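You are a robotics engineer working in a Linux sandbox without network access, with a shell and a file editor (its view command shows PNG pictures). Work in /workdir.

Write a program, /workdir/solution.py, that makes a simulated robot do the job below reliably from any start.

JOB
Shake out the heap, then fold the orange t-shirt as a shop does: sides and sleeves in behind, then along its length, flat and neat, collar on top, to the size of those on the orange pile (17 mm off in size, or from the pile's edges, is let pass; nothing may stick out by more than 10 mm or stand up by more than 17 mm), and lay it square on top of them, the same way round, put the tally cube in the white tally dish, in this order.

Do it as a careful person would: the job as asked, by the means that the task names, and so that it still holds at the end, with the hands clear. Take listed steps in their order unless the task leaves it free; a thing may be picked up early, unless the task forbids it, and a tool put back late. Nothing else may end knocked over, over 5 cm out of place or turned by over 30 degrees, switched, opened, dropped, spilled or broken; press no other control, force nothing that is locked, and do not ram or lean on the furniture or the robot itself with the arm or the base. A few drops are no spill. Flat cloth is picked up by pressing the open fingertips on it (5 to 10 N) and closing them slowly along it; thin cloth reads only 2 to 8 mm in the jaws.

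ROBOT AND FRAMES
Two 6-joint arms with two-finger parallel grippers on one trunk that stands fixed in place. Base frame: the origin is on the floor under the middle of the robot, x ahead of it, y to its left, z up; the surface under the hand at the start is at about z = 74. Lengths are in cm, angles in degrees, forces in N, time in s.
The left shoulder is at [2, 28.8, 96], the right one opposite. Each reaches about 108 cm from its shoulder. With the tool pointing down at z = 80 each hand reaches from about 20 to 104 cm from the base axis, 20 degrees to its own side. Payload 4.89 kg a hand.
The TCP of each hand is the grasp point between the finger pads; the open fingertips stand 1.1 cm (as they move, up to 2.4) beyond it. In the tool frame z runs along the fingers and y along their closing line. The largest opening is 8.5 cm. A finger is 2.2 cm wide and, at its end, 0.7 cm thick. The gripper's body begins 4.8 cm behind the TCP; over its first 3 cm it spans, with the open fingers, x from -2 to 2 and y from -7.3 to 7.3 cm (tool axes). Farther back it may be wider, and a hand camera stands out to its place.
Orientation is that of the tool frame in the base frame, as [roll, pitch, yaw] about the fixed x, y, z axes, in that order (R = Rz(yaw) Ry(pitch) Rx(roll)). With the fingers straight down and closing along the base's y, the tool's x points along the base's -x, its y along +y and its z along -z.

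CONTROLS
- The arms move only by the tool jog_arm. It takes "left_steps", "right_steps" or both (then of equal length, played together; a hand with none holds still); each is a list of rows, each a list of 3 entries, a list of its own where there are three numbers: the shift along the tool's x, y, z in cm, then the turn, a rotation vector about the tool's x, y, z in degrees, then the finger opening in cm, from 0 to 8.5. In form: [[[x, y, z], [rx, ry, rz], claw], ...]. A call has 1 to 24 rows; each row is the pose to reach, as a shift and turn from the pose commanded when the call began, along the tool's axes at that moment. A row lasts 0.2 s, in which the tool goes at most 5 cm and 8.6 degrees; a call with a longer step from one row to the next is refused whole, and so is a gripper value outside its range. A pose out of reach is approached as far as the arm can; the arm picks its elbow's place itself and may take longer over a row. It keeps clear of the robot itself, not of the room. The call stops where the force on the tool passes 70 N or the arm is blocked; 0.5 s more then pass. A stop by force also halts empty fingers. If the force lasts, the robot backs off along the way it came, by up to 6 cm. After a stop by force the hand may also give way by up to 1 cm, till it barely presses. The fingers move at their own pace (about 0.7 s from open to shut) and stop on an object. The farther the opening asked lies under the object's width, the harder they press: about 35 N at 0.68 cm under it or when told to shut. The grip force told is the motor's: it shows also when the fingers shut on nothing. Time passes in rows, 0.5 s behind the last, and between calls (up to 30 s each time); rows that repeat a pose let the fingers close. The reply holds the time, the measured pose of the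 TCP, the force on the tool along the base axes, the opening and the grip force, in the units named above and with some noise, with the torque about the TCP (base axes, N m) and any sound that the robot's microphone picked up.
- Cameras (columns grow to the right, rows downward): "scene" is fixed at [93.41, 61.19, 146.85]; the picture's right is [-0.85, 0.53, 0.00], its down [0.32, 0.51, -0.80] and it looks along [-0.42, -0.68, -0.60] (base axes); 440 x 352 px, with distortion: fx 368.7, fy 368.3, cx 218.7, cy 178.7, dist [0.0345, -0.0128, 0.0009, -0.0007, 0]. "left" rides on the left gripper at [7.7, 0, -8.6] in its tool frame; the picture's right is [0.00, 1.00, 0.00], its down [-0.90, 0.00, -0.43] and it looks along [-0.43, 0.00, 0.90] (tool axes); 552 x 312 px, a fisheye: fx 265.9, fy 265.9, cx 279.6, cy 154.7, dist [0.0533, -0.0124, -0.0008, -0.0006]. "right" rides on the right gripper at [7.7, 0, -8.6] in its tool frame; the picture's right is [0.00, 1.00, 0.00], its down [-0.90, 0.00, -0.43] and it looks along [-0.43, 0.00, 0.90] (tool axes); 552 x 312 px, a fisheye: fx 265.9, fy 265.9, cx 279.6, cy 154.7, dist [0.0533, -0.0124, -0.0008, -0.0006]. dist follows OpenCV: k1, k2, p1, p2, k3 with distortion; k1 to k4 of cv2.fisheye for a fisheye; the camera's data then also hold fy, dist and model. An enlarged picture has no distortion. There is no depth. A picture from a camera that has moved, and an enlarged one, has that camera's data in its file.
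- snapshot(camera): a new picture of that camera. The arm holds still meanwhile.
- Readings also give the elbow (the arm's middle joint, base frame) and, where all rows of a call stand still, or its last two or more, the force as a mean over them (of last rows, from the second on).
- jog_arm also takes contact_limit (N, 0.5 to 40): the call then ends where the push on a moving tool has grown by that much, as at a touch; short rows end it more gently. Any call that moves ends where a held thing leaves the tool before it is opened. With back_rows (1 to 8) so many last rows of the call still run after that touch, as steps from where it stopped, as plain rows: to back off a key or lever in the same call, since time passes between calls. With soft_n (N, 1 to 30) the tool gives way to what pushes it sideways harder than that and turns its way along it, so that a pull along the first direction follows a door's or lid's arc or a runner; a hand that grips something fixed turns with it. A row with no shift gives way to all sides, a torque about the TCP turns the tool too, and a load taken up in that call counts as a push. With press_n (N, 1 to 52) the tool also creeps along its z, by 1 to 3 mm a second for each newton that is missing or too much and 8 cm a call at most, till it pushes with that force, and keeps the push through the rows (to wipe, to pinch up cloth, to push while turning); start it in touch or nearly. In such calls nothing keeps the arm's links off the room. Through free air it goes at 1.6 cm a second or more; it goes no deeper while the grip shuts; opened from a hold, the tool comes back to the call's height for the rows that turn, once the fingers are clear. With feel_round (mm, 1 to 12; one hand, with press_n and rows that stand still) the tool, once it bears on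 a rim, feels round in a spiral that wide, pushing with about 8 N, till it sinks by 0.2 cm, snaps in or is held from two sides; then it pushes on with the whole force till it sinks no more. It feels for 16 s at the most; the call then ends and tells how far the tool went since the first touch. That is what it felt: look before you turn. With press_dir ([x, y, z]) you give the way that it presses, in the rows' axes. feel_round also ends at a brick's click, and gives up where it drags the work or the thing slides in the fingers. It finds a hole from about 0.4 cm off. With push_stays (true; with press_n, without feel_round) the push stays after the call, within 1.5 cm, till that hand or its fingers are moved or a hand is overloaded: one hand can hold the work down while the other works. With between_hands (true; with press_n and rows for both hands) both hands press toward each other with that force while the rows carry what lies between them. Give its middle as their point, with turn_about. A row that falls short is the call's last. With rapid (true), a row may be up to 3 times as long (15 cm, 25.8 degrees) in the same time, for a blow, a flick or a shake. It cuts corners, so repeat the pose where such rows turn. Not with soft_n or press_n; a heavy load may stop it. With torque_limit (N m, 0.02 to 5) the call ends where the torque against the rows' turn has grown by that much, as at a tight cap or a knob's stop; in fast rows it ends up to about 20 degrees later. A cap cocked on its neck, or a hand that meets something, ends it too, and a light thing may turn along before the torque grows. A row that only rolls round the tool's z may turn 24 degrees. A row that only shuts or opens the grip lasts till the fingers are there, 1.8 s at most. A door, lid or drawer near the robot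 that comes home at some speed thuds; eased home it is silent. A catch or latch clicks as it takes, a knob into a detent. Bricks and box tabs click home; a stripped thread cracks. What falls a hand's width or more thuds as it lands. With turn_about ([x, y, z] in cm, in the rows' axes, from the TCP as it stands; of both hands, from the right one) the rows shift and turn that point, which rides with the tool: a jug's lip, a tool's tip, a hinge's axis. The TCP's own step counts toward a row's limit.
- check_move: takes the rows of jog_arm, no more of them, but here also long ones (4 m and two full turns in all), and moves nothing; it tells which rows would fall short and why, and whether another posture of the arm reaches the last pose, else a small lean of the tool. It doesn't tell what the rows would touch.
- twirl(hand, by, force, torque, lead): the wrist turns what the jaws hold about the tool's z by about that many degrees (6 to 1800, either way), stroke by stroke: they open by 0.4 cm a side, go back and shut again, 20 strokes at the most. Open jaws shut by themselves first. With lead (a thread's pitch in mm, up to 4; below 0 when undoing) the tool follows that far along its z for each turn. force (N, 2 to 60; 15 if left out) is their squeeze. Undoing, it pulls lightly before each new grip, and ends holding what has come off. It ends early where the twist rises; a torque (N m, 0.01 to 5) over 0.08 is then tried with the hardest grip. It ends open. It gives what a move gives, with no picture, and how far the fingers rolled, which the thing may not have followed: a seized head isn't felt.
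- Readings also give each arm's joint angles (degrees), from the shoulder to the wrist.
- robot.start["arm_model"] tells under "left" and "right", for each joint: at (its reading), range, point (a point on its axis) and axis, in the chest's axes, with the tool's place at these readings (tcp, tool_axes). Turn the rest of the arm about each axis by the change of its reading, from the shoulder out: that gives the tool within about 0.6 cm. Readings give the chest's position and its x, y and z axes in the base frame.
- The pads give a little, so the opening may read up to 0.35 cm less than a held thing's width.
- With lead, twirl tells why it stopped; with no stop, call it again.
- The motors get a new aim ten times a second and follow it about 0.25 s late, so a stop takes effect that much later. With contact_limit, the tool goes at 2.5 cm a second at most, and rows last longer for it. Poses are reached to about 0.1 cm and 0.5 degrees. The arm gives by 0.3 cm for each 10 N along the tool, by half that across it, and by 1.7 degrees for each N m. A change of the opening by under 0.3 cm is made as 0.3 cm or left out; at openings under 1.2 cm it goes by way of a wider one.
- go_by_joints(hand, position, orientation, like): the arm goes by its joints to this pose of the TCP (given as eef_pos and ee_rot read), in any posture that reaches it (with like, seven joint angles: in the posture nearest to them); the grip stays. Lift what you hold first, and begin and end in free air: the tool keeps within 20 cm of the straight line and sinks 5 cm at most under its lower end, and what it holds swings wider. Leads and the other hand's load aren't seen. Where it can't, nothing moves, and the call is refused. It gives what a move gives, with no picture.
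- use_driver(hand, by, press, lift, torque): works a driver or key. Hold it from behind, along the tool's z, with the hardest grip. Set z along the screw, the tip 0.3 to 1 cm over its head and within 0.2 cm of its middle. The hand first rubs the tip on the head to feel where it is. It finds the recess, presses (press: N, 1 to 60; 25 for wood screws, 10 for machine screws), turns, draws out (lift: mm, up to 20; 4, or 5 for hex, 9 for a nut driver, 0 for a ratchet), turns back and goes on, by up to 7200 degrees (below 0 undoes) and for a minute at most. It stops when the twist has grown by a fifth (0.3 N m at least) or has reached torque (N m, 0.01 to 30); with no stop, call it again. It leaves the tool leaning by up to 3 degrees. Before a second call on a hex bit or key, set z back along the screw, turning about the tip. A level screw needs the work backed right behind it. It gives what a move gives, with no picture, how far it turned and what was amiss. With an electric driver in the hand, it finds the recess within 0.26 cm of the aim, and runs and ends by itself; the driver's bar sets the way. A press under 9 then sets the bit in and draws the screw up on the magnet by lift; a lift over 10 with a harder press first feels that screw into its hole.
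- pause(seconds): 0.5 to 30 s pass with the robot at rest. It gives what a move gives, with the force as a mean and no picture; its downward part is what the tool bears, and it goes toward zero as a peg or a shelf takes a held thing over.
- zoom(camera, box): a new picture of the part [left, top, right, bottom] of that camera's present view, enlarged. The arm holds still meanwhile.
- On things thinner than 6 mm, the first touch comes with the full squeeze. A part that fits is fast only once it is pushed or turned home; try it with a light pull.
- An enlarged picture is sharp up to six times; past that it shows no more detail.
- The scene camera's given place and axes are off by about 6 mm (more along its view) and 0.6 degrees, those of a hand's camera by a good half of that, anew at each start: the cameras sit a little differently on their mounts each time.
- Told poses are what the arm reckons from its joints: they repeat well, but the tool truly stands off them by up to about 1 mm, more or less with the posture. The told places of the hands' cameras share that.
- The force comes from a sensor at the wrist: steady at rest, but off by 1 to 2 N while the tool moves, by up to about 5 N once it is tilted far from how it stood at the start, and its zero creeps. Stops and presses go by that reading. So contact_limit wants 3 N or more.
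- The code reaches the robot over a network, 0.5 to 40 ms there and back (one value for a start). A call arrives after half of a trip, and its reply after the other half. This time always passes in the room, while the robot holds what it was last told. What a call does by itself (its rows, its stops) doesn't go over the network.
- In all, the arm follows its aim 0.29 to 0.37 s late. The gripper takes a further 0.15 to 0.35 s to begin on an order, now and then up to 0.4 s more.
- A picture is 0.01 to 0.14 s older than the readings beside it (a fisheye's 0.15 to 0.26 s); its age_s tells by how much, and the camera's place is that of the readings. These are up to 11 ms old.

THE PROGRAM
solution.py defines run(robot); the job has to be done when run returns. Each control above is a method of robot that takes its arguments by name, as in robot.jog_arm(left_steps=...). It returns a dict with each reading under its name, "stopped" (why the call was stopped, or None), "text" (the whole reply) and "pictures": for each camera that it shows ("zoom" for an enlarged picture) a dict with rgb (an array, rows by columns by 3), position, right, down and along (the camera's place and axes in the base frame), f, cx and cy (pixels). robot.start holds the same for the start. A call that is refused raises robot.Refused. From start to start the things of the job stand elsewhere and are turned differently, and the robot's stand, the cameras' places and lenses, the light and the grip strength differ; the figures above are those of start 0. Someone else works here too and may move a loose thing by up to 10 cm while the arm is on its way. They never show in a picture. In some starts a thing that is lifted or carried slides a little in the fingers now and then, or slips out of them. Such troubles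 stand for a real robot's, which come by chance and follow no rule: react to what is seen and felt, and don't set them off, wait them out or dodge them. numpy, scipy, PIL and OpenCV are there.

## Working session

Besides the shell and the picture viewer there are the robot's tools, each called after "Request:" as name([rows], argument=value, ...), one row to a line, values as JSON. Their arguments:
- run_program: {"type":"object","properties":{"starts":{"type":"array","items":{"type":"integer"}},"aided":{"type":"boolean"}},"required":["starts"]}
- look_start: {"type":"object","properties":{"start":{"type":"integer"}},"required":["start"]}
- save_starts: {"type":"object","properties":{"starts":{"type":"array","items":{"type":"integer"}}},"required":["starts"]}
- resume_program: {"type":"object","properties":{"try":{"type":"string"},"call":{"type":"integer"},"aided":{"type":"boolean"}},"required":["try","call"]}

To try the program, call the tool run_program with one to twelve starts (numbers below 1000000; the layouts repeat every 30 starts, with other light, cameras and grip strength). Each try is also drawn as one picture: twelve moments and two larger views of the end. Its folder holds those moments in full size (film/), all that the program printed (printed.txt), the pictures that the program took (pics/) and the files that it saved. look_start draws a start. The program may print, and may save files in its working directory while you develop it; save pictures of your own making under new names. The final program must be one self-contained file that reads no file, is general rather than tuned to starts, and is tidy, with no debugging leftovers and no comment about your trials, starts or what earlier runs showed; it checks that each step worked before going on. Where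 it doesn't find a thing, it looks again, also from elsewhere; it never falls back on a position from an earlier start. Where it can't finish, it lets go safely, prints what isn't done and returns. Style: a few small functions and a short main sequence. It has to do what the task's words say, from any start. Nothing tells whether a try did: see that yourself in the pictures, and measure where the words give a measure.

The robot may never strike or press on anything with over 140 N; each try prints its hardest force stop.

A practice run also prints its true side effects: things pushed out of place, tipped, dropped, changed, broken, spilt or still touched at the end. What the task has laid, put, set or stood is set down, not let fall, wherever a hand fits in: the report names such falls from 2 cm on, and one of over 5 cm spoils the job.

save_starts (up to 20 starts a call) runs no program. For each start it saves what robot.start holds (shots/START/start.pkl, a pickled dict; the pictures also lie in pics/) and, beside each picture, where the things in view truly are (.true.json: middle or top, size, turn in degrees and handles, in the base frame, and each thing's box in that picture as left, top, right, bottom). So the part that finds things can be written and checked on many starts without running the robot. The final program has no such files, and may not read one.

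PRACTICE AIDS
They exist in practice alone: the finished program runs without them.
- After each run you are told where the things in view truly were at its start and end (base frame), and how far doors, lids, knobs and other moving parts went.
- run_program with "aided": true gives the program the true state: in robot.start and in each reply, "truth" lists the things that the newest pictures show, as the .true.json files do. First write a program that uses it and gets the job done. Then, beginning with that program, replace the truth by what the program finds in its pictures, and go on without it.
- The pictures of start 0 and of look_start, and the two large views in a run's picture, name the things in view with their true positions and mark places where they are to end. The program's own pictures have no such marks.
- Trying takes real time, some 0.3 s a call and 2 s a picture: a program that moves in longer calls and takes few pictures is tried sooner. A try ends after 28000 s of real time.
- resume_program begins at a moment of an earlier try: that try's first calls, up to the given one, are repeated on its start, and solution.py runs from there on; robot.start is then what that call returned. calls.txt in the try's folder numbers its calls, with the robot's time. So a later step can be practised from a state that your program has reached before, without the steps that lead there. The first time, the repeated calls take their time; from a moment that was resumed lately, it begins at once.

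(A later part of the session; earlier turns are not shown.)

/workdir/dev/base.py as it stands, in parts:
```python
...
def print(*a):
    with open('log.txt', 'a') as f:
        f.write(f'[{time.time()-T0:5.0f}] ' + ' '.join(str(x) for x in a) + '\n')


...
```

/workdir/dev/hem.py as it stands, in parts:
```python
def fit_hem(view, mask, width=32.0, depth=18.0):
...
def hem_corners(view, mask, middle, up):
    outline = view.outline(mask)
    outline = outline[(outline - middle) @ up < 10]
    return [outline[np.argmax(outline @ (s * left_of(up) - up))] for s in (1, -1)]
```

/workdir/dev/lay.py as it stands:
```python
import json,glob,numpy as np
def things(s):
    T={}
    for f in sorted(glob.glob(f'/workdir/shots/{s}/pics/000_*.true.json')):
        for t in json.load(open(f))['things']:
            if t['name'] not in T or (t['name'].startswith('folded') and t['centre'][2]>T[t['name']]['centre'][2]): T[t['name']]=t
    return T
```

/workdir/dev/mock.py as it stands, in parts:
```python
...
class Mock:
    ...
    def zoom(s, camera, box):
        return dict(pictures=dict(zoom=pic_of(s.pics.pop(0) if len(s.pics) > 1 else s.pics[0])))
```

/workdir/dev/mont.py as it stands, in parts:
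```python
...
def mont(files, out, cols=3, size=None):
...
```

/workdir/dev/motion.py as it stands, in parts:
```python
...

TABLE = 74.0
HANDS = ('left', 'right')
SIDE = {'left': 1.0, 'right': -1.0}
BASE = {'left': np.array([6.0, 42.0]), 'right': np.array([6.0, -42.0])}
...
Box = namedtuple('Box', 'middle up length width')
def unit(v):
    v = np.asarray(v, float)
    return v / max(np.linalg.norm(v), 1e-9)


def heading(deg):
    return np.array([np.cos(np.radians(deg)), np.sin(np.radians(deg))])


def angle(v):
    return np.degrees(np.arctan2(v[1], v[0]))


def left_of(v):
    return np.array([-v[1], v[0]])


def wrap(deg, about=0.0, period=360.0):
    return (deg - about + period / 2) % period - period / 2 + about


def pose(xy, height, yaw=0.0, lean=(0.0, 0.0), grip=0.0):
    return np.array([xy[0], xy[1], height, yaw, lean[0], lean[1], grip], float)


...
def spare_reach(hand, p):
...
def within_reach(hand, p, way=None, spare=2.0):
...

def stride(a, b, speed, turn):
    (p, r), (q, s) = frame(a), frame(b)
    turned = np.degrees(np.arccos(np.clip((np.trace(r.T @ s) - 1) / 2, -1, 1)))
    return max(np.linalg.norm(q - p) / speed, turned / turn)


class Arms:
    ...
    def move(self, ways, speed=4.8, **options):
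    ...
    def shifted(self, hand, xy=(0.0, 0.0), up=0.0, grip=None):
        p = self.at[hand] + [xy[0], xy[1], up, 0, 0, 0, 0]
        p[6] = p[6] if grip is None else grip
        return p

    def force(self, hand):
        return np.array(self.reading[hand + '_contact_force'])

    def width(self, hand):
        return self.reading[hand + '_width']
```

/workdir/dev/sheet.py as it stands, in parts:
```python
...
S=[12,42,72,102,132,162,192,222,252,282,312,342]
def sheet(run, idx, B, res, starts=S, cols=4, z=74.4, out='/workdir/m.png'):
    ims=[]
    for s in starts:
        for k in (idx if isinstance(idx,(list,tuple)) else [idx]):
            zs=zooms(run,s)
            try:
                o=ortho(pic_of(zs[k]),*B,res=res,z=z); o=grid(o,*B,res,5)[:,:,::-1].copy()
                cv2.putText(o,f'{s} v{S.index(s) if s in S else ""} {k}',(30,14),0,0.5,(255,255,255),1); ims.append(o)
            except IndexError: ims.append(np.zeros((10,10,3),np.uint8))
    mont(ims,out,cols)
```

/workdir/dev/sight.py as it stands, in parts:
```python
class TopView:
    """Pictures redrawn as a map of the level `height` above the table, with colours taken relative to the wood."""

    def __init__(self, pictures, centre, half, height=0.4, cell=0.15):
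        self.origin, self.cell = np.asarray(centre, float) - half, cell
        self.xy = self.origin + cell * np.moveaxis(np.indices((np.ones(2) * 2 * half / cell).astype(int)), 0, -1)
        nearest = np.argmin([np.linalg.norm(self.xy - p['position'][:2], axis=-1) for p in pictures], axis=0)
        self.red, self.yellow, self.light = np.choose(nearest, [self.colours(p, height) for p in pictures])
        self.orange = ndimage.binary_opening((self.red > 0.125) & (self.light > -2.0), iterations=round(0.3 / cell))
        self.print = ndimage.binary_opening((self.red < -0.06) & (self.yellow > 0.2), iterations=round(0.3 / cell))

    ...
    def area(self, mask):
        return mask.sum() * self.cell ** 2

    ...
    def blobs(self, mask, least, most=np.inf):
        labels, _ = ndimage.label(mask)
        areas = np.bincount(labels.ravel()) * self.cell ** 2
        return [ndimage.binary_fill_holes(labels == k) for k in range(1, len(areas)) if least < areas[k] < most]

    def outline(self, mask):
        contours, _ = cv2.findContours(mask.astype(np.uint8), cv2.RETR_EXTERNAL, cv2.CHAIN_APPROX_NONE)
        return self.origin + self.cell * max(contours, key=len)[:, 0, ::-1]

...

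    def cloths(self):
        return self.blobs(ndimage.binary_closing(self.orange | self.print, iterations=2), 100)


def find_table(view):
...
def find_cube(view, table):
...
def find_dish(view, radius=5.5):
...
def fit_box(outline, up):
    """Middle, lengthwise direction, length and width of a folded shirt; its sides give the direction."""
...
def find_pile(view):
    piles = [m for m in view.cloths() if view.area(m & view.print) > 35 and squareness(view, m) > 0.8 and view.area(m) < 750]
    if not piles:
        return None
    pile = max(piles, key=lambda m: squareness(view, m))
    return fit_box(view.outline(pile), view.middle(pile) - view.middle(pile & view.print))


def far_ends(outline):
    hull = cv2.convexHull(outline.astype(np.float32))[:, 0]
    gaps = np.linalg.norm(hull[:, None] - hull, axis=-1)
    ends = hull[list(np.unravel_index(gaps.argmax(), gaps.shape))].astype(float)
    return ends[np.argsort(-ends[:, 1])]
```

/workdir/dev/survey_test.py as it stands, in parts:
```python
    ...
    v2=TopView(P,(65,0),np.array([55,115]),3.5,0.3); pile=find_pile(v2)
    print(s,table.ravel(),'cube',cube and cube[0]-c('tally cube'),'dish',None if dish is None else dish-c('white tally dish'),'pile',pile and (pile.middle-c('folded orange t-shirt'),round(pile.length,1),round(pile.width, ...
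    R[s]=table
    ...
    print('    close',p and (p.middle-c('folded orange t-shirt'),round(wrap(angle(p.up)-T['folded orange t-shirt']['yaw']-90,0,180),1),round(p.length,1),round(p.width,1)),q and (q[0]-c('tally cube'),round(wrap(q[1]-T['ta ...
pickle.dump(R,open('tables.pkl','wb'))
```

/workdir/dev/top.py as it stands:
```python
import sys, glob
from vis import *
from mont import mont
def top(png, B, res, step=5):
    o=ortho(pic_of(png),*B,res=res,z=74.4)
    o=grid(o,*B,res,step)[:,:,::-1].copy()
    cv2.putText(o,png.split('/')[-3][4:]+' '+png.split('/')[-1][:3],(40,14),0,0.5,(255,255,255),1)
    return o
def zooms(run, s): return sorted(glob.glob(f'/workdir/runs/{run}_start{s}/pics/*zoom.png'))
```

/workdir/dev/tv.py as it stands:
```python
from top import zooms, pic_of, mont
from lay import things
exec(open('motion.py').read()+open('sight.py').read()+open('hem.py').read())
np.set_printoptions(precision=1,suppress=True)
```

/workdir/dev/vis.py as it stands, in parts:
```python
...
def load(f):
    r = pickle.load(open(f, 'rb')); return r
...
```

```bash
cd /workdir/dev; cat > hands.py <<'E'
class Failed(Exception):
    pass


def check(ok, trouble):
    if not ok:
        raise Failed(trouble)


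def other(hand):
    return 'right' if hand == 'left' else 'left'


def nearer(xy):
    return 'left' if xy[1] > 0 else 'right'


def distance(hand, xy):
    return np.linalg.norm(xy - BASE[hand], axis=-1)


def risen(arms, hand, height=10.0):
    return arms.shifted(hand, up=max(0.0, height - arms.at[hand][2]))


def over(hand, centre, height, grip=8.5):
    p = pose(np.asarray(centre) + [7.7, 0], height, 0, grip=grip)
    while spare_reach(hand, p) < 2.0:
        p[:2] -= unit(p[:2] - BASE[hand])
    return p


def aside(hand, centre):
    y = SIDE[hand] * np.clip(SIDE[hand] * centre[1] + 38, 10, 60)
    return pose((np.clip(centre[0] - 15, 38, 55), y), 25, -45 * SIDE[hand], grip=4.0)


def look(arms, centre, height=36.0, level=0.4, half=34.0, hand=None, grip=8.5):
    hand = hand or nearer(centre)
    arms.move({hand: [risen(arms, hand)] + 3 * [over(hand, centre, height, grip)],
               other(hand): [risen(arms, other(hand)), aside(other(hand), centre)]})
    return TopView([arms.robot.zoom(camera=hand, box=[90, 0, 470, 30])['pictures']['zoom']], centre, half, level)


def pair(centre, height, span, deg, lean=0.0, grip=0.0, splay=0.0):
    n = left_of(heading(deg))
    return {h: pose(centre + SIDE[h] * span / 2 * n, height, deg - 90 * SIDE[h], lean * heading(deg) - splay * SIDE[h] * n, grip)
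            for h in HANDS}


def way(start, up, span, steps, splay=0.0):
    """Poses of both hands, side by side, for steps of (distance along `up`, height, lean)."""
    pairs = [pair(start + u * up, height, span, angle(up), lean, splay=splay) for u, height, lean in steps]
    return {h: [p[h] for p in pairs] for h in HANDS}


def arc(start, end, height, lean):
    shift, poses = end - start[:2], []
    for t in (0.2, 0.4, 0.6, 0.8, 1.0):
        p = start.copy()
        p[:2] += shift * (0.5 * t + 0.25 * (1 - np.cos(np.pi * t)))
        p[2] += (height - start[2]) * t + 0.4 * np.linalg.norm(shift) * np.sin(np.pi * t)
        p[4:6] -= lean * t * unit(shift)
        poses.append(p)
    return poses


def pinch(arms, spots, slide=np.zeros(2), press=6.0):
    """Press the open fingertips on the cloth and close them while the hand slides along."""
    spots = {h: within_reach(h, p, heading(p[3]), 3.0) for h, p in spots.items()}
    low = {h: p + [0, 0, 1.1 * np.sin(np.radians(np.linalg.norm(p[4:6]))), 0, 0, 0, 0] for h, p in spots.items()}
    check(arms.move({h: [p + [0, 0, up, 0, 0, 0, 0] for up in (np.clip(arms.at[h][2], 8, 14), 2.5)] for h, p in low.items()}),
          'the hands did not get to the cloth')
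    idle = {h: arms.force(h)[2] for h in low}
    arms.move(low, speed=1.5)
    ease = {h: np.clip(0.04 * (arms.force(h)[2] - idle[h] - press), -0.25, 0.6) for h in low}
    arms.move({h: [arms.shifted(h, up=ease[h]), arms.shifted(h, slide / 2, ease[h], 0.0)]
               + 4 * [arms.shifted(h, slide, ease[h] + 0.05, 0.0)] for h in low})
    check(all(map(arms.holds, low)), 'the fingers did not catch the cloth')


def carry(arms, ways, **options):
    arrived = arms.move(ways, **options)
    check(all(map(arms.holds, ways)), 'something slipped out of the fingers')
    return arrived


def let_go(arms, away):
    arms.move({h: [arms.shifted(h, up=0.2, grip=3.0)] for h in HANDS})
    arms.move({h: [arms.shifted(h, d * away, up, 3.0) for d, up in ((2.0, 0.7), (3.5, 3.0), (4.0, 7.0))] for h in HANDS})


def slide(arms, start, end, turn, level=0.0, press=3.0):
    """Press the spread fingertips on a folded shirt and slide it along, turning it."""
    hand = nearer(start)
    yaw = angle(start - BASE[hand])
    first, last = (within_reach(hand, pose(p, level + 0.5, yaw + t, grip=8.5)) for p, t in ((start, -turn / 2), (end, turn / 2)))
    check(arms.move({hand: [first + [0, 0, 10, 0, 0, 0, 0], first + [0, 0, 2.5, 0, 0, 0, 0]], other(hand): aside(other(hand), start)}),
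          'the hand did not get to the folded shirt')
    idle = arms.force(hand)[2]
    arms.move({hand: first - [0, 0, 0.5, 0, 0, 0, 0]}, speed=1.5)
    while arms.force(hand)[2] - idle < press and arms.at[hand][2] > level - 1.2:
        arms.move({hand: arms.shifted(hand, up=-0.25)})
    last[2] = arms.at[hand][2]
    arms.move({hand: [last, last]})
    arms.move({hand: arms.shifted(hand, up=8)})


E
python3 - <<'E'
s=open('/workdir/dev/motion.py').read()
s=s.rstrip()+'''

    def holds(self, hand):
        return self.at[hand][6] < self.width(hand) - 0.12


'''
open('/workdir/dev/motion.py','w').write(s)
s=open('/workdir/dev/sight.py').read()
s=s.replace('''def far_ends(''','''def find_shirt(view, pile):
    offset = view.xy - pile.middle
    on_pile = (abs(offset @ pile.up) < pile.length / 2 + 2) & (abs(offset @ left_of(pile.up)) < pile.width / 2 + 2)
    return max(view.cloths(~on_pile), key=np.sum, default=None)


def far_ends(''').replace('''    def cloths(self):
        return self.blobs(ndimage.binary_closing(self.orange | self.print, iterations=2), 100)''','''    def cloths(self, where=True):
        return self.blobs(ndimage.binary_closing(self.orange | self.print, iterations=2) & where, 150)''')
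open('/workdir/dev/sight.py','w').write(s)
s=open('/workdir/dev/hem.py').read()
s=s.rstrip()+'''


def fit_body(view, mask, hem, up, last):
    """The shirt as a box that starts at the middle of the hem; its sides up to `last` give direction and width."""
    u, n = np.array([up, left_of(up)]) @ (view.outline(mask) - hem).T
    steps = np.arange(4.0, min(last, u.max() - 2), 2.0)
    left, right = np.array([(n[abs(u - k) < 0.6].max(), n[abs(u - k) < 0.6].min()) for k in steps]).T
    slope, shift = np.polyfit(steps, (left + right) / 2, 1)
    hem, up = hem + shift * left_of(up), unit(up + slope * left_of(up))
    u, n = np.array([up, left_of(up)]) @ (view.outline(mask) - hem).T
    low = np.median(u[(abs(n) < 7) & (u < u.mean())])
    return Box(hem + low * up, up, u[abs(n) < 8].max() - low, np.median(left - right))


'''
open('/workdir/dev/hem.py','w').write(s)
E
cat > job.py <<'E'
class Room:
    """Where the things on the table are, and the free spot (middle of the hem, direction of the collar) for folding."""

    def __init__(self, arms):
        self.arms = arms
        self.table = self.pile = self.shirt = self.cube = self.dish = None
        self.survey('table', 'pile', 'shirt', 'cube', 'dish')
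        self.spot, self.up = self.free_spot()

    def survey(self, *names):
        for x, y in ((60, 44), (50, 22), (70, 60)):
            self.arms.move({h: [risen(self.arms, h)] + 3 * [over(h, (x, y * SIDE[h]), 45)] for h in HANDS})
            pictures = [self.arms.robot.zoom(camera=h, box=[50, 0, 510, 20])['pictures']['zoom'] for h in HANDS]
            low, high = (TopView(pictures, (65, 0), np.array([55, 115]), level, 0.3) for level in (1.2, 3.5))
            table = find_table(low) if 'table' in names else self.table
            pile = find_pile(high) if 'pile' in names else self.pile
            if table is None or pile is None:
                continue
            shirt, cube = find_shirt(low, pile), find_cube(low, table)
            found = dict(table=table, pile=pile, shirt=None if shirt is None else low.middle(shirt), cube=cube and cube[0], dish=find_dish(low))
            if all(found[name] is not None for name in names):
                return self.__dict__.update({name: found[name] for name in names})
        raise Failed('could not find all of: ' + ', '.join(names))

    def free_spot(self):
        hems = np.stack(np.meshgrid(*(np.arange(a, b) for a, b in self.table.T)), -1).reshape(-1, 2)
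        pile = [self.pile.middle + a * 11.5 * self.pile.up + b * 9.5 * left_of(self.pile.up) for a in (-1, 0, 1) for b in (-1, 0, 1)]
        things = [(p, 3.0) for p in pile] + [(self.cube, 6.0), (self.dish, 9.0)]
        best = []
        for deg in range(-40, 41, 5):
            up = heading(deg)
            cost = 0.02 * abs(deg) + 0.02 * np.linalg.norm(hems - [40, 0], axis=1)
            for hand in HANDS:
                at = lambda u, out: hems + u * up + SIDE[hand] * out * left_of(up)
                for u, out, reach in ((35, 22, 88), (41, 14, 90), (33, -3, 88), (39, 7, 88), (2, -15, 86)):
                    cost += np.maximum(distance(hand, at(u, out)) - reach, 0) ** 2 / 20
                for u, out in ((0, 17), (37, 25), (46, 8)):
                    cost += 5 * np.maximum(np.maximum(self.table[0] + 2.5 - at(u, out), at(u, out) - self.table[1] + 2.5), 0).sum(1) ** 2
                cost += np.maximum(36 - at(0, 17)[:, 0], 0) ** 2 / 20
            for thing, margin in things:
                u, n = (thing - hems) @ up, abs((thing - hems) @ left_of(up))
                gap = np.minimum(np.maximum(abs(u - 22) - 24, n - 17), np.maximum(abs(u - 33) - 9, n - 24))
                cost += np.maximum(margin - gap, 0) ** 2 + np.maximum(margin + 5 - gap, 0) ** 2 / 50
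            best.append((cost.min(), deg, hems[cost.argmin()]))
        _, deg, hem = min(best)
        return hem, heading(deg)

    def see_shirt(self, level=0.4):
        for _ in range(3):
            view = look(self.arms, self.shirt, level=level)
            shirt = find_shirt(view, self.pile)
            if shirt is None:
                self.survey('shirt')
                continue
            centre, self.shirt = self.shirt, view.middle(shirt)
            if np.abs(view.outline(shirt) - centre).max() < 31:
                return view, shirt
        raise Failed('the shirt is not in view')

    def see_pile(self):
        for _ in range(3):
            pile = find_pile(look(self.arms, self.pile.middle, 32, PILE, 28))
            if pile is None:
                self.survey('pile')
                continue
            centre, self.pile = self.pile.middle, pile
            if np.linalg.norm(pile.middle - centre) < 4:
                return pile
        raise Failed('the pile is not in view')


def shake_out(arms, room):
    view, shirt = room.see_shirt()
    left, right = far_ends(view.outline(shirt))
    across = unit(left - right)
    pinch(arms, {'left': pose(left - 2.3 * across, 0, angle(across) - 158, grip=3.5),
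                 'right': pose(right + 1.6 * across, 0, angle(across) - 121, grip=3.5)})
    span = min(np.linalg.norm(left - right), 44.0)
    hang = lambda span, *steps: way(room.spot, room.up, span, steps)
    carry(arms, {h: [arms.shifted(h, up=8), arms.shifted(h, up=20)] + p for h, p in hang(span, (5, 33, 0), (-3, 37, 0)).items()})
    taut = not carry(arms, hang(45, (-3, 37, 0)), contact_limit=5)
    span = np.linalg.norm(arms.at['left'][:2] - arms.at['right'][:2]) - 2 * taut
    carry(arms, hang(span - 1, *[(-3, height, 0) for height in (33, 40, 33, 40, 35, 35)]), speed=14, rapid=True)
    carry(arms, hang(span, (-1, 32, 0), (15, 25, 0), (33, 3, -20), (35, 1.2, -20)), speed=4)
    let_go(arms, room.up)
    room.shirt = room.spot + 21 * room.up


def fling_flat(arms, room, view, shirt):
    hem, up, misfit = fit_hem(view, shirt)
    check(misfit < 0.9 and up @ room.up > 0.5, 'the hem does not lie open')
    left, right = hem_corners(view, shirt, hem, up)
    up, span = -left_of(unit(left - right)), np.linalg.norm(left - right) - 3.2
    pinch(arms, pair((left + right) / 2 + 1.2 * up, 0, span, angle(up), grip=3.5))
    hang = lambda *steps: way(room.spot, room.up, span + 0.2, steps)
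    carry(arms, hang((7, 12, 0), (5, 46, 20), (5, 46, 20)))
    carry(arms, hang((17, 44, 25), (31, 46, 30), (41, 48, 35), (41, 46, 35), (31, 36, 35), (21, 25, 30), (12, 14, 25), (7, 6, 25),
                     (4, 2.5, 25), (2, 1.2, 25)), speed=14.5, rapid=True)
    let_go(arms, -room.up)
    room.shirt = room.spot + 22 * room.up


def spread(arms, room):
    for _ in range(4):
        view, shirt = room.see_shirt()
        body = fit_body(view, shirt, *fit_hem(view, shirt)[:2], 22)
        if body.length > 42 and 31.5 < body.width < 34.5 and view.area(shirt & view.print) < 3:
            return view, shirt, body
        fling_flat(arms, room, view, shirt)
    raise Failed('the shirt does not lie flat')


def fold_side(arms, room, view, shirt, body, hand):
    out = SIDE[hand] * left_of(body.up)
    u, n = np.array([body.up, out]) @ (view.xy[shirt] - body.middle).T
    along = u[(u > 20) & (n > n[u > 20].max() - 2)].mean()
    corner = hem_corners(view, shirt, body.middle, body.up)[HANDS.index(hand)]
    spots = {hand: body.middle + along * body.up + (n[abs(u - along) < 1].max() - 1.6) * out, other(hand): corner + 1.6 * body.up - 1.2 * out}
    pinch(arms, {h: pose(p, 0, angle(body.up), grip=3.5) for h, p in spots.items()}, -1.7 * out)
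    crease = {hand: room.pile.width / 2 + 0.1, other(hand): room.pile.width / 2 - 0.3}
    ends = {h: p - (2 * ((p - body.middle) @ out - crease[h]) - 1.9) * out for h, p in spots.items()}
    carry(arms, {h: arc(arms.at[h], ends[h], 1.5, 25) for h in HANDS}, speed=3)
    let_go(arms, -out)


def fold_length(arms, room, strip):
    pinch(arms, pair(strip.middle + 1.4 * strip.up, 0.1, strip.width - 4.5, angle(strip.up), grip=4.0, splay=10), 1.9 * strip.up)
    shift = 2 * (strip.length - room.pile.length - 1.5 - 3.4) - 1.0
    carry(arms, {h: arc(arms.at[h], arms.at[h][:2] + shift * strip.up, 2.5, 20) for h in HANDS}, speed=3)
    let_go(arms, strip.up)
    room.shirt = strip.middle + (strip.length - 11) * strip.up


def fold(arms, room):
    view, shirt, body = spread(arms, room)
    for hand in HANDS:
        fold_side(arms, room, view, shirt, body, hand)
        view, shirt = room.see_shirt()
    strip = fit_body(view, shirt, body.middle, body.up, 35)
    check(abs(strip.width - room.pile.width - 0.7) < 2.5, 'the sides are not folded in to the width of the pile')
    fold_length(arms, room, strip)
    return strip.up


def see_packet(room, up):
    view, shirt = room.see_shirt(1.5)
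    return fit_box(view.outline(shirt), up)


def turn_round(arms, room, up):
    packet, goal = see_packet(room, up), room.spot + 18 * room.up
    start = packet.middle
    if distance(nearer(start), start) > 86:
        slide(arms, start, goal, 0)
        start = goal
    slide(arms, start, goal, 192)
    room.shirt = goal
    return see_packet(room, packet.up)


def laying(pile, packet, twist, shift):
    near = pile.middle + (1.3 - packet.length / 2) * pile.up + shift * left_of(pile.up)
    steps = [(21, 25, 0), (21, 19, 0), (13.5, 14.5, 10), (3, 3.5, 25), (0, 1.5, 30)]
    return way(near, heading(angle(pile.up) + twist), packet.width - 3.7, [(u, PILE + h, lean) for u, h, lean in steps], 15)


def stack(arms, room, packet):
    pile = room.see_pile()
    for twist, shift in ((0, 0), (6, 0), (12, 0), (18, 0), (24, 1), (30, 2), (36, 4), (-10, 0), (-20, 0)):
        ways = laying(pile, packet, twist, shift)
        if all(reachable(h, p) for h in HANDS for p in ways[h]):
            break
    else:
        raise Failed('the pile is out of reach of both hands')
    edge = packet.middle + (packet.length / 2 - 1.3) * packet.up
    pinch(arms, pair(edge, 0.2, packet.width - 4.0, angle(packet.up), grip=4.5, splay=15), -2.0 * packet.up)
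    carry(arms, way(edge, packet.up, packet.width - 3.7, [(-5, 7, 0), (-15, 19, 0), (-17, 28, 0)], 15), speed=4)
    carry(arms, {h: 3 * p[:1] for h, p in ways.items()}, speed=4)
    carry(arms, ways, speed=3)
    let_go(arms, -pile.up)
    return twist, shift


def square_up(arms, room, packet, twist, shift):
    pile = room.pile
    if twist:
        up = heading(angle(pile.up) + twist)
        middle = pile.middle + (1.3 - packet.length / 2) * (pile.up - up) + shift * left_of(pile.up)
        look(arms, pile.middle, 32, PILE + 2, 28)
        slide(arms, middle, pile.middle, -twist * 1.07, PILE)
    look(arms, pile.middle, 32, PILE + 2, 28)


def see_cube(arms, room):
    for _ in range(3):
        cube = find_cube(look(arms, room.cube, 16, 2.0, 16), room.table)
        if cube is None:
            room.survey('cube')
            continue
        centre, room.cube = room.cube, cube[0]
        if np.linalg.norm(room.cube - centre) < 4:
            return cube
    raise Failed('the cube is not in view')


def see_dish(arms, room, grip):
    for _ in range(3):
        dish = find_dish(look(arms, room.dish, 20, 2.5, 20, grip=grip))
        if dish is None:
            room.survey('dish')
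            continue
        centre, room.dish = room.dish, dish
        if np.linalg.norm(room.dish - centre) < 4:
            return dish
    raise Failed('the dish is not in view')


def move_cube(arms, room, place, deg):
    last = nearer(room.dish)
    hand = last if distance(last, place) < 86 else other(last)
    yaw = wrap(deg, angle(place - BASE[hand]), 90)
    at = lambda xy, height, grip: pose(xy, height, yaw, grip=grip)
    arms.move({hand: [at(place, 14, 6.0), at(place, 5, 6.0)], other(hand): aside(other(hand), place)})
    if arms.move({hand: at(place, 0.3, 6.0)}, contact_limit=8):
        arms.move({hand: 3 * [at(place, 0.3, 0.0)]})
    if not 2.0 < arms.width(hand) < 3.0:
        return arms.move({hand: [arms.shifted(hand, grip=6.0), arms.shifted(hand, up=8, grip=6.0)]})
    goal = see_dish(arms, room, 0.0) if hand == last else room.spot + 15 * room.up
    yaw = angle(goal - BASE[hand])
    arms.move({hand: [risen(arms, hand), at(goal, 10, 0.0), at(goal, 2.5, 0.0)]})
    arms.move({hand: at(goal, 0.0, 0.0)}, contact_limit=5)
    arms.move({hand: arms.shifted(hand, up=0.1, grip=3.6)})
    arms.move({hand: arms.shifted(hand, up=10)})
    room.cube = goal


def tally(arms, room):
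    for _ in range(6):
        place, deg = see_cube(arms, room)
        if np.linalg.norm(place - room.dish) < 3.5:
            return
        move_cube(arms, room, place, deg)
    raise Failed('the cube is not in the dish')


def run(robot):
    arms = Arms(robot)
    try:
        room = Room(arms)
        room.see_pile()
        shake_out(arms, room)
        packet = turn_round(arms, room, fold(arms, room))
        square_up(arms, room, packet, *stack(arms, room, packet))
        tally(arms, room)
    except Failed as trouble:
        print('Not finished:', trouble)
E
python3 - <<'E'
s=open('/workdir/dev/motion.py').read()
s=s.replace("TABLE = 74.0\n","TABLE = 74.0\nPILE = 4.2\n").replace('''def stride(''','''def reachable(hand, p):
    p = within_reach(hand, p)
    return spare_reach(hand, p) > 1.5 and np.linalg.norm(p[4:6]) < 56


def stride(''')
open('/workdir/dev/motion.py','w').write(s)
E
cat > plan_test.py <<'E'
exec(open('tv.py').read()); exec(open('hands.py').read()+open('job.py').read())
import pickle,time
R=pickle.load(open('tables.pkl','rb'))
ims=[]
for s in range(30):
    T=things(s); c=lambda n: np.array((T[n].get('centre') or T[n]['top'])[:2])
    r=Room.__new__(Room); p=T['folded orange t-shirt']
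    r.pile=Box(c('folded orange t-shirt'),heading(wrap(p['yaw']+90,0,180)),21.4,17.4); r.cube=c('tally cube'); r.dish=c('white tally dish')
    e=max(20,(r.pile.middle[0]+r.cube[0])/2-16.5); ym=(r.pile.middle[1]+r.cube[1])/2-9
    r.table=R.get(s,np.array([[e,ym-59.5],[e+67,ym+59.5]]))
    t=time.time(); spot,up=r.free_spot()
    pk=Box(0,0,22.3,18.3); tw=None
    for twist, shift in ((0, 0), (6, 0), (12, 0), (18, 0), (24, 1), (30, 2), (36, 4), (-10, 0), (-20, 0)):
        ways = laying(r.pile, pk, twist, shift)
        if all(reachable(h, p) for h in HANDS for p in ways[h]): tw=(twist,shift); break
    d=[round(max(distance(h,spot+u*up+SIDE[h]*o*left_of(up)) for h in HANDS)) for u,o in ((35,22),(41,14),(33,-3),(39,7),(2,-15))]
    print(s,'e',r.table[0,0].round(),spot,round(angle(up)),d,tw,[round(np.linalg.norm(within_reach('left',p)[4:6])) for p in ways['left']],round(time.time()-t,2))
    im=np.full((260,460,3),255,np.uint8); P=lambda q:(int(230-2*q[1]),int(255-2*q[0]))
    cv2.rectangle(im,P(r.table[0]),P(r.table[1]),(0,0,0))
    poly=lambda m,u,pts,col: cv2.polylines(im,[np.array([P(m+a*u+b*left_of(u)) for a,b in pts])],True,col)
    poly(r.pile.middle,r.pile.up,[(11,9),(11,-9),(-11,-9),(-11,9)],(0,120,255))
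    poly(spot,up,[(0,16),(25,16),(26,21),(35,23),(44,6),(44,-6),(35,-23),(26,-21),(25,-16),(0,-16)],(255,0,0))
    cv2.circle(im,P(r.cube),3,(0,0,255),-1); cv2.circle(im,P(r.dish),11,(99,99,99)); cv2.putText(im,str(s),(5,20),0,0.6,(0,0,0))
    for h in HANDS: cv2.circle(im,P(BASE[h]),180,(0,180,0))
    ims.append(cv2.resize(im,None,fx=0.65,fy=0.65,interpolation=cv2.INTER_AREA))
mont(ims,'/workdir/m.png',5)
E
python3 plan_test.py
```

```text
0 e 45.0 [48.4 -1.3] 0 [80, 88, 89, 89, 73] (18, 0) [56, 52, 32, 29, 34] 0.42
1 e 54.0 [56.1  1.5] 0 [88, 96, 95, 96, 78] (0, 0) [55, 51, 27, 29, 34] 0.36
2 e 55.0 [57.   0.5] 0 [88, 96, 96, 97, 78] (12, 0) [56, 52, 31, 29, 34] 0.36
3 e 45.0 [48.5  1.2] 0 [80, 88, 88, 89, 73] (0, 0) [33, 29, 18, 29, 34] 0.36
4 e 40.0 [ 42.7 -11.5] 0 [78, 87, 90, 89, 79] (30, 2) [45, 41, 36, 41, 46] 0.37
5 e 29.0 [39.7  3.9] 0 [73, 81, 83, 82, 71] (0, 0) [15, 15, 18, 29, 34] 0.34
6 e 20.0 [39.2  8. ] 0 [74, 82, 85, 84, 74] (0, 0) [15, 15, 18, 29, 34] 0.35
7 e 27.0 [42.8  8.6] 0 [77, 86, 88, 87, 76] (0, 0) [15, 15, 18, 29, 34] 0.42
8 e 40.0 [50.3 31.7] -10 [88, 98, 105, 101, 101] (0, 0) [15, 15, 18, 29, 34] 0.41
9 e 38.0 [41.3 12.2] 0 [77, 86, 89, 88, 79] (0, 0) [18, 15, 18, 29, 34] 0.42
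10 e 46.0 [48.8 -0.2] 0 [80, 88, 88, 89, 73] (6, 0) [56, 51, 33, 29, 34] 0.41
11 e 42.0 [46.5  2.8] 0 [79, 87, 88, 88, 73] (0, 0) [22, 18, 18, 29, 34] 0.42
12 e 45.0 [48.1 -0.2] 0 [80, 88, 88, 88, 72] (0, 0) [46, 42, 24, 29, 34] 0.41
13 e 44.0 [46.2 46.4] 0 [100, 110, 117, 114, 112] (0, 0) [15, 15, 18, 29, 34] 0.42
14 e 45.0 [48.5  0.8] 0 [80, 88, 88, 89, 73] (0, 0) [34, 30, 18, 29, 34] 0.41
15 e 47.0 [50.  0.] 0 [82, 90, 89, 90, 73] (6, 0) [49, 44, 32, 29, 34] 0.4
16 e 55.0 [56.7  7.2] 0 [90, 98, 99, 99, 83] (0, 0) [34, 31, 18, 29, 34] 0.4
17 e 29.0 [33.2 25.1] 0 [77, 86, 92, 89, 87] (0, 0) [15, 15, 18, 29, 34] 0.41
18 e 20.0 [38.9  0.3] 0 [71, 79, 80, 80, 67] (0, 0) [15, 15, 18, 29, 34] 0.4
19 e 37.0 [39.8 -8.7] 0 [75, 83, 86, 85, 75] (6, 0) [52, 48, 38, 36, 40] 0.41
20 e 54.0 [56.4 -0.5] 0 [88, 96, 95, 96, 78] (18, 0) [52, 48, 29, 29, 34] 0.4
21 e 52.0 [53.8  2.7] 0 [86, 94, 94, 95, 78] (0, 0) [33, 29, 18, 29, 34] 0.4
22 e 40.0 [44.  -6.2] 0 [78, 86, 88, 87, 75] None [73, 73, 70, 63, 66] 0.48
23 e 43.0 [46.4  4.1] 0 [79, 87, 88, 88, 74] (0, 0) [30, 26, 18, 29, 34] 0.4
24 e 45.0 [47.8 -4.3] 0 [81, 89, 90, 90, 75] (30, 2) [48, 44, 33, 31, 34] 0.44
25 e 38.0 [44.3 17.7] -5 [79, 89, 93, 91, 85] (0, 0) [15, 15, 18, 29, 34] 0.4
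26 e 21.0 [ 38.1 -22.2] 10 [73, 82, 90, 86, 87] None [73, 73, 71, 64, 60] 0.44
27 e 54.0 [56.1  1.3] 0 [88, 96, 95, 96, 78] (6, 0) [51, 47, 31, 29, 34] 0.43
28 e 27.0 [41.   8.6] 0 [76, 84, 87, 86, 75] (0, 0) [15, 15, 18, 29, 34] 0.39
29 e 30.0 [37.8 13.5] 5 [78, 87, 89, 88, 78] (0, 0) [15, 15, 18, 29, 34] 0.41
```

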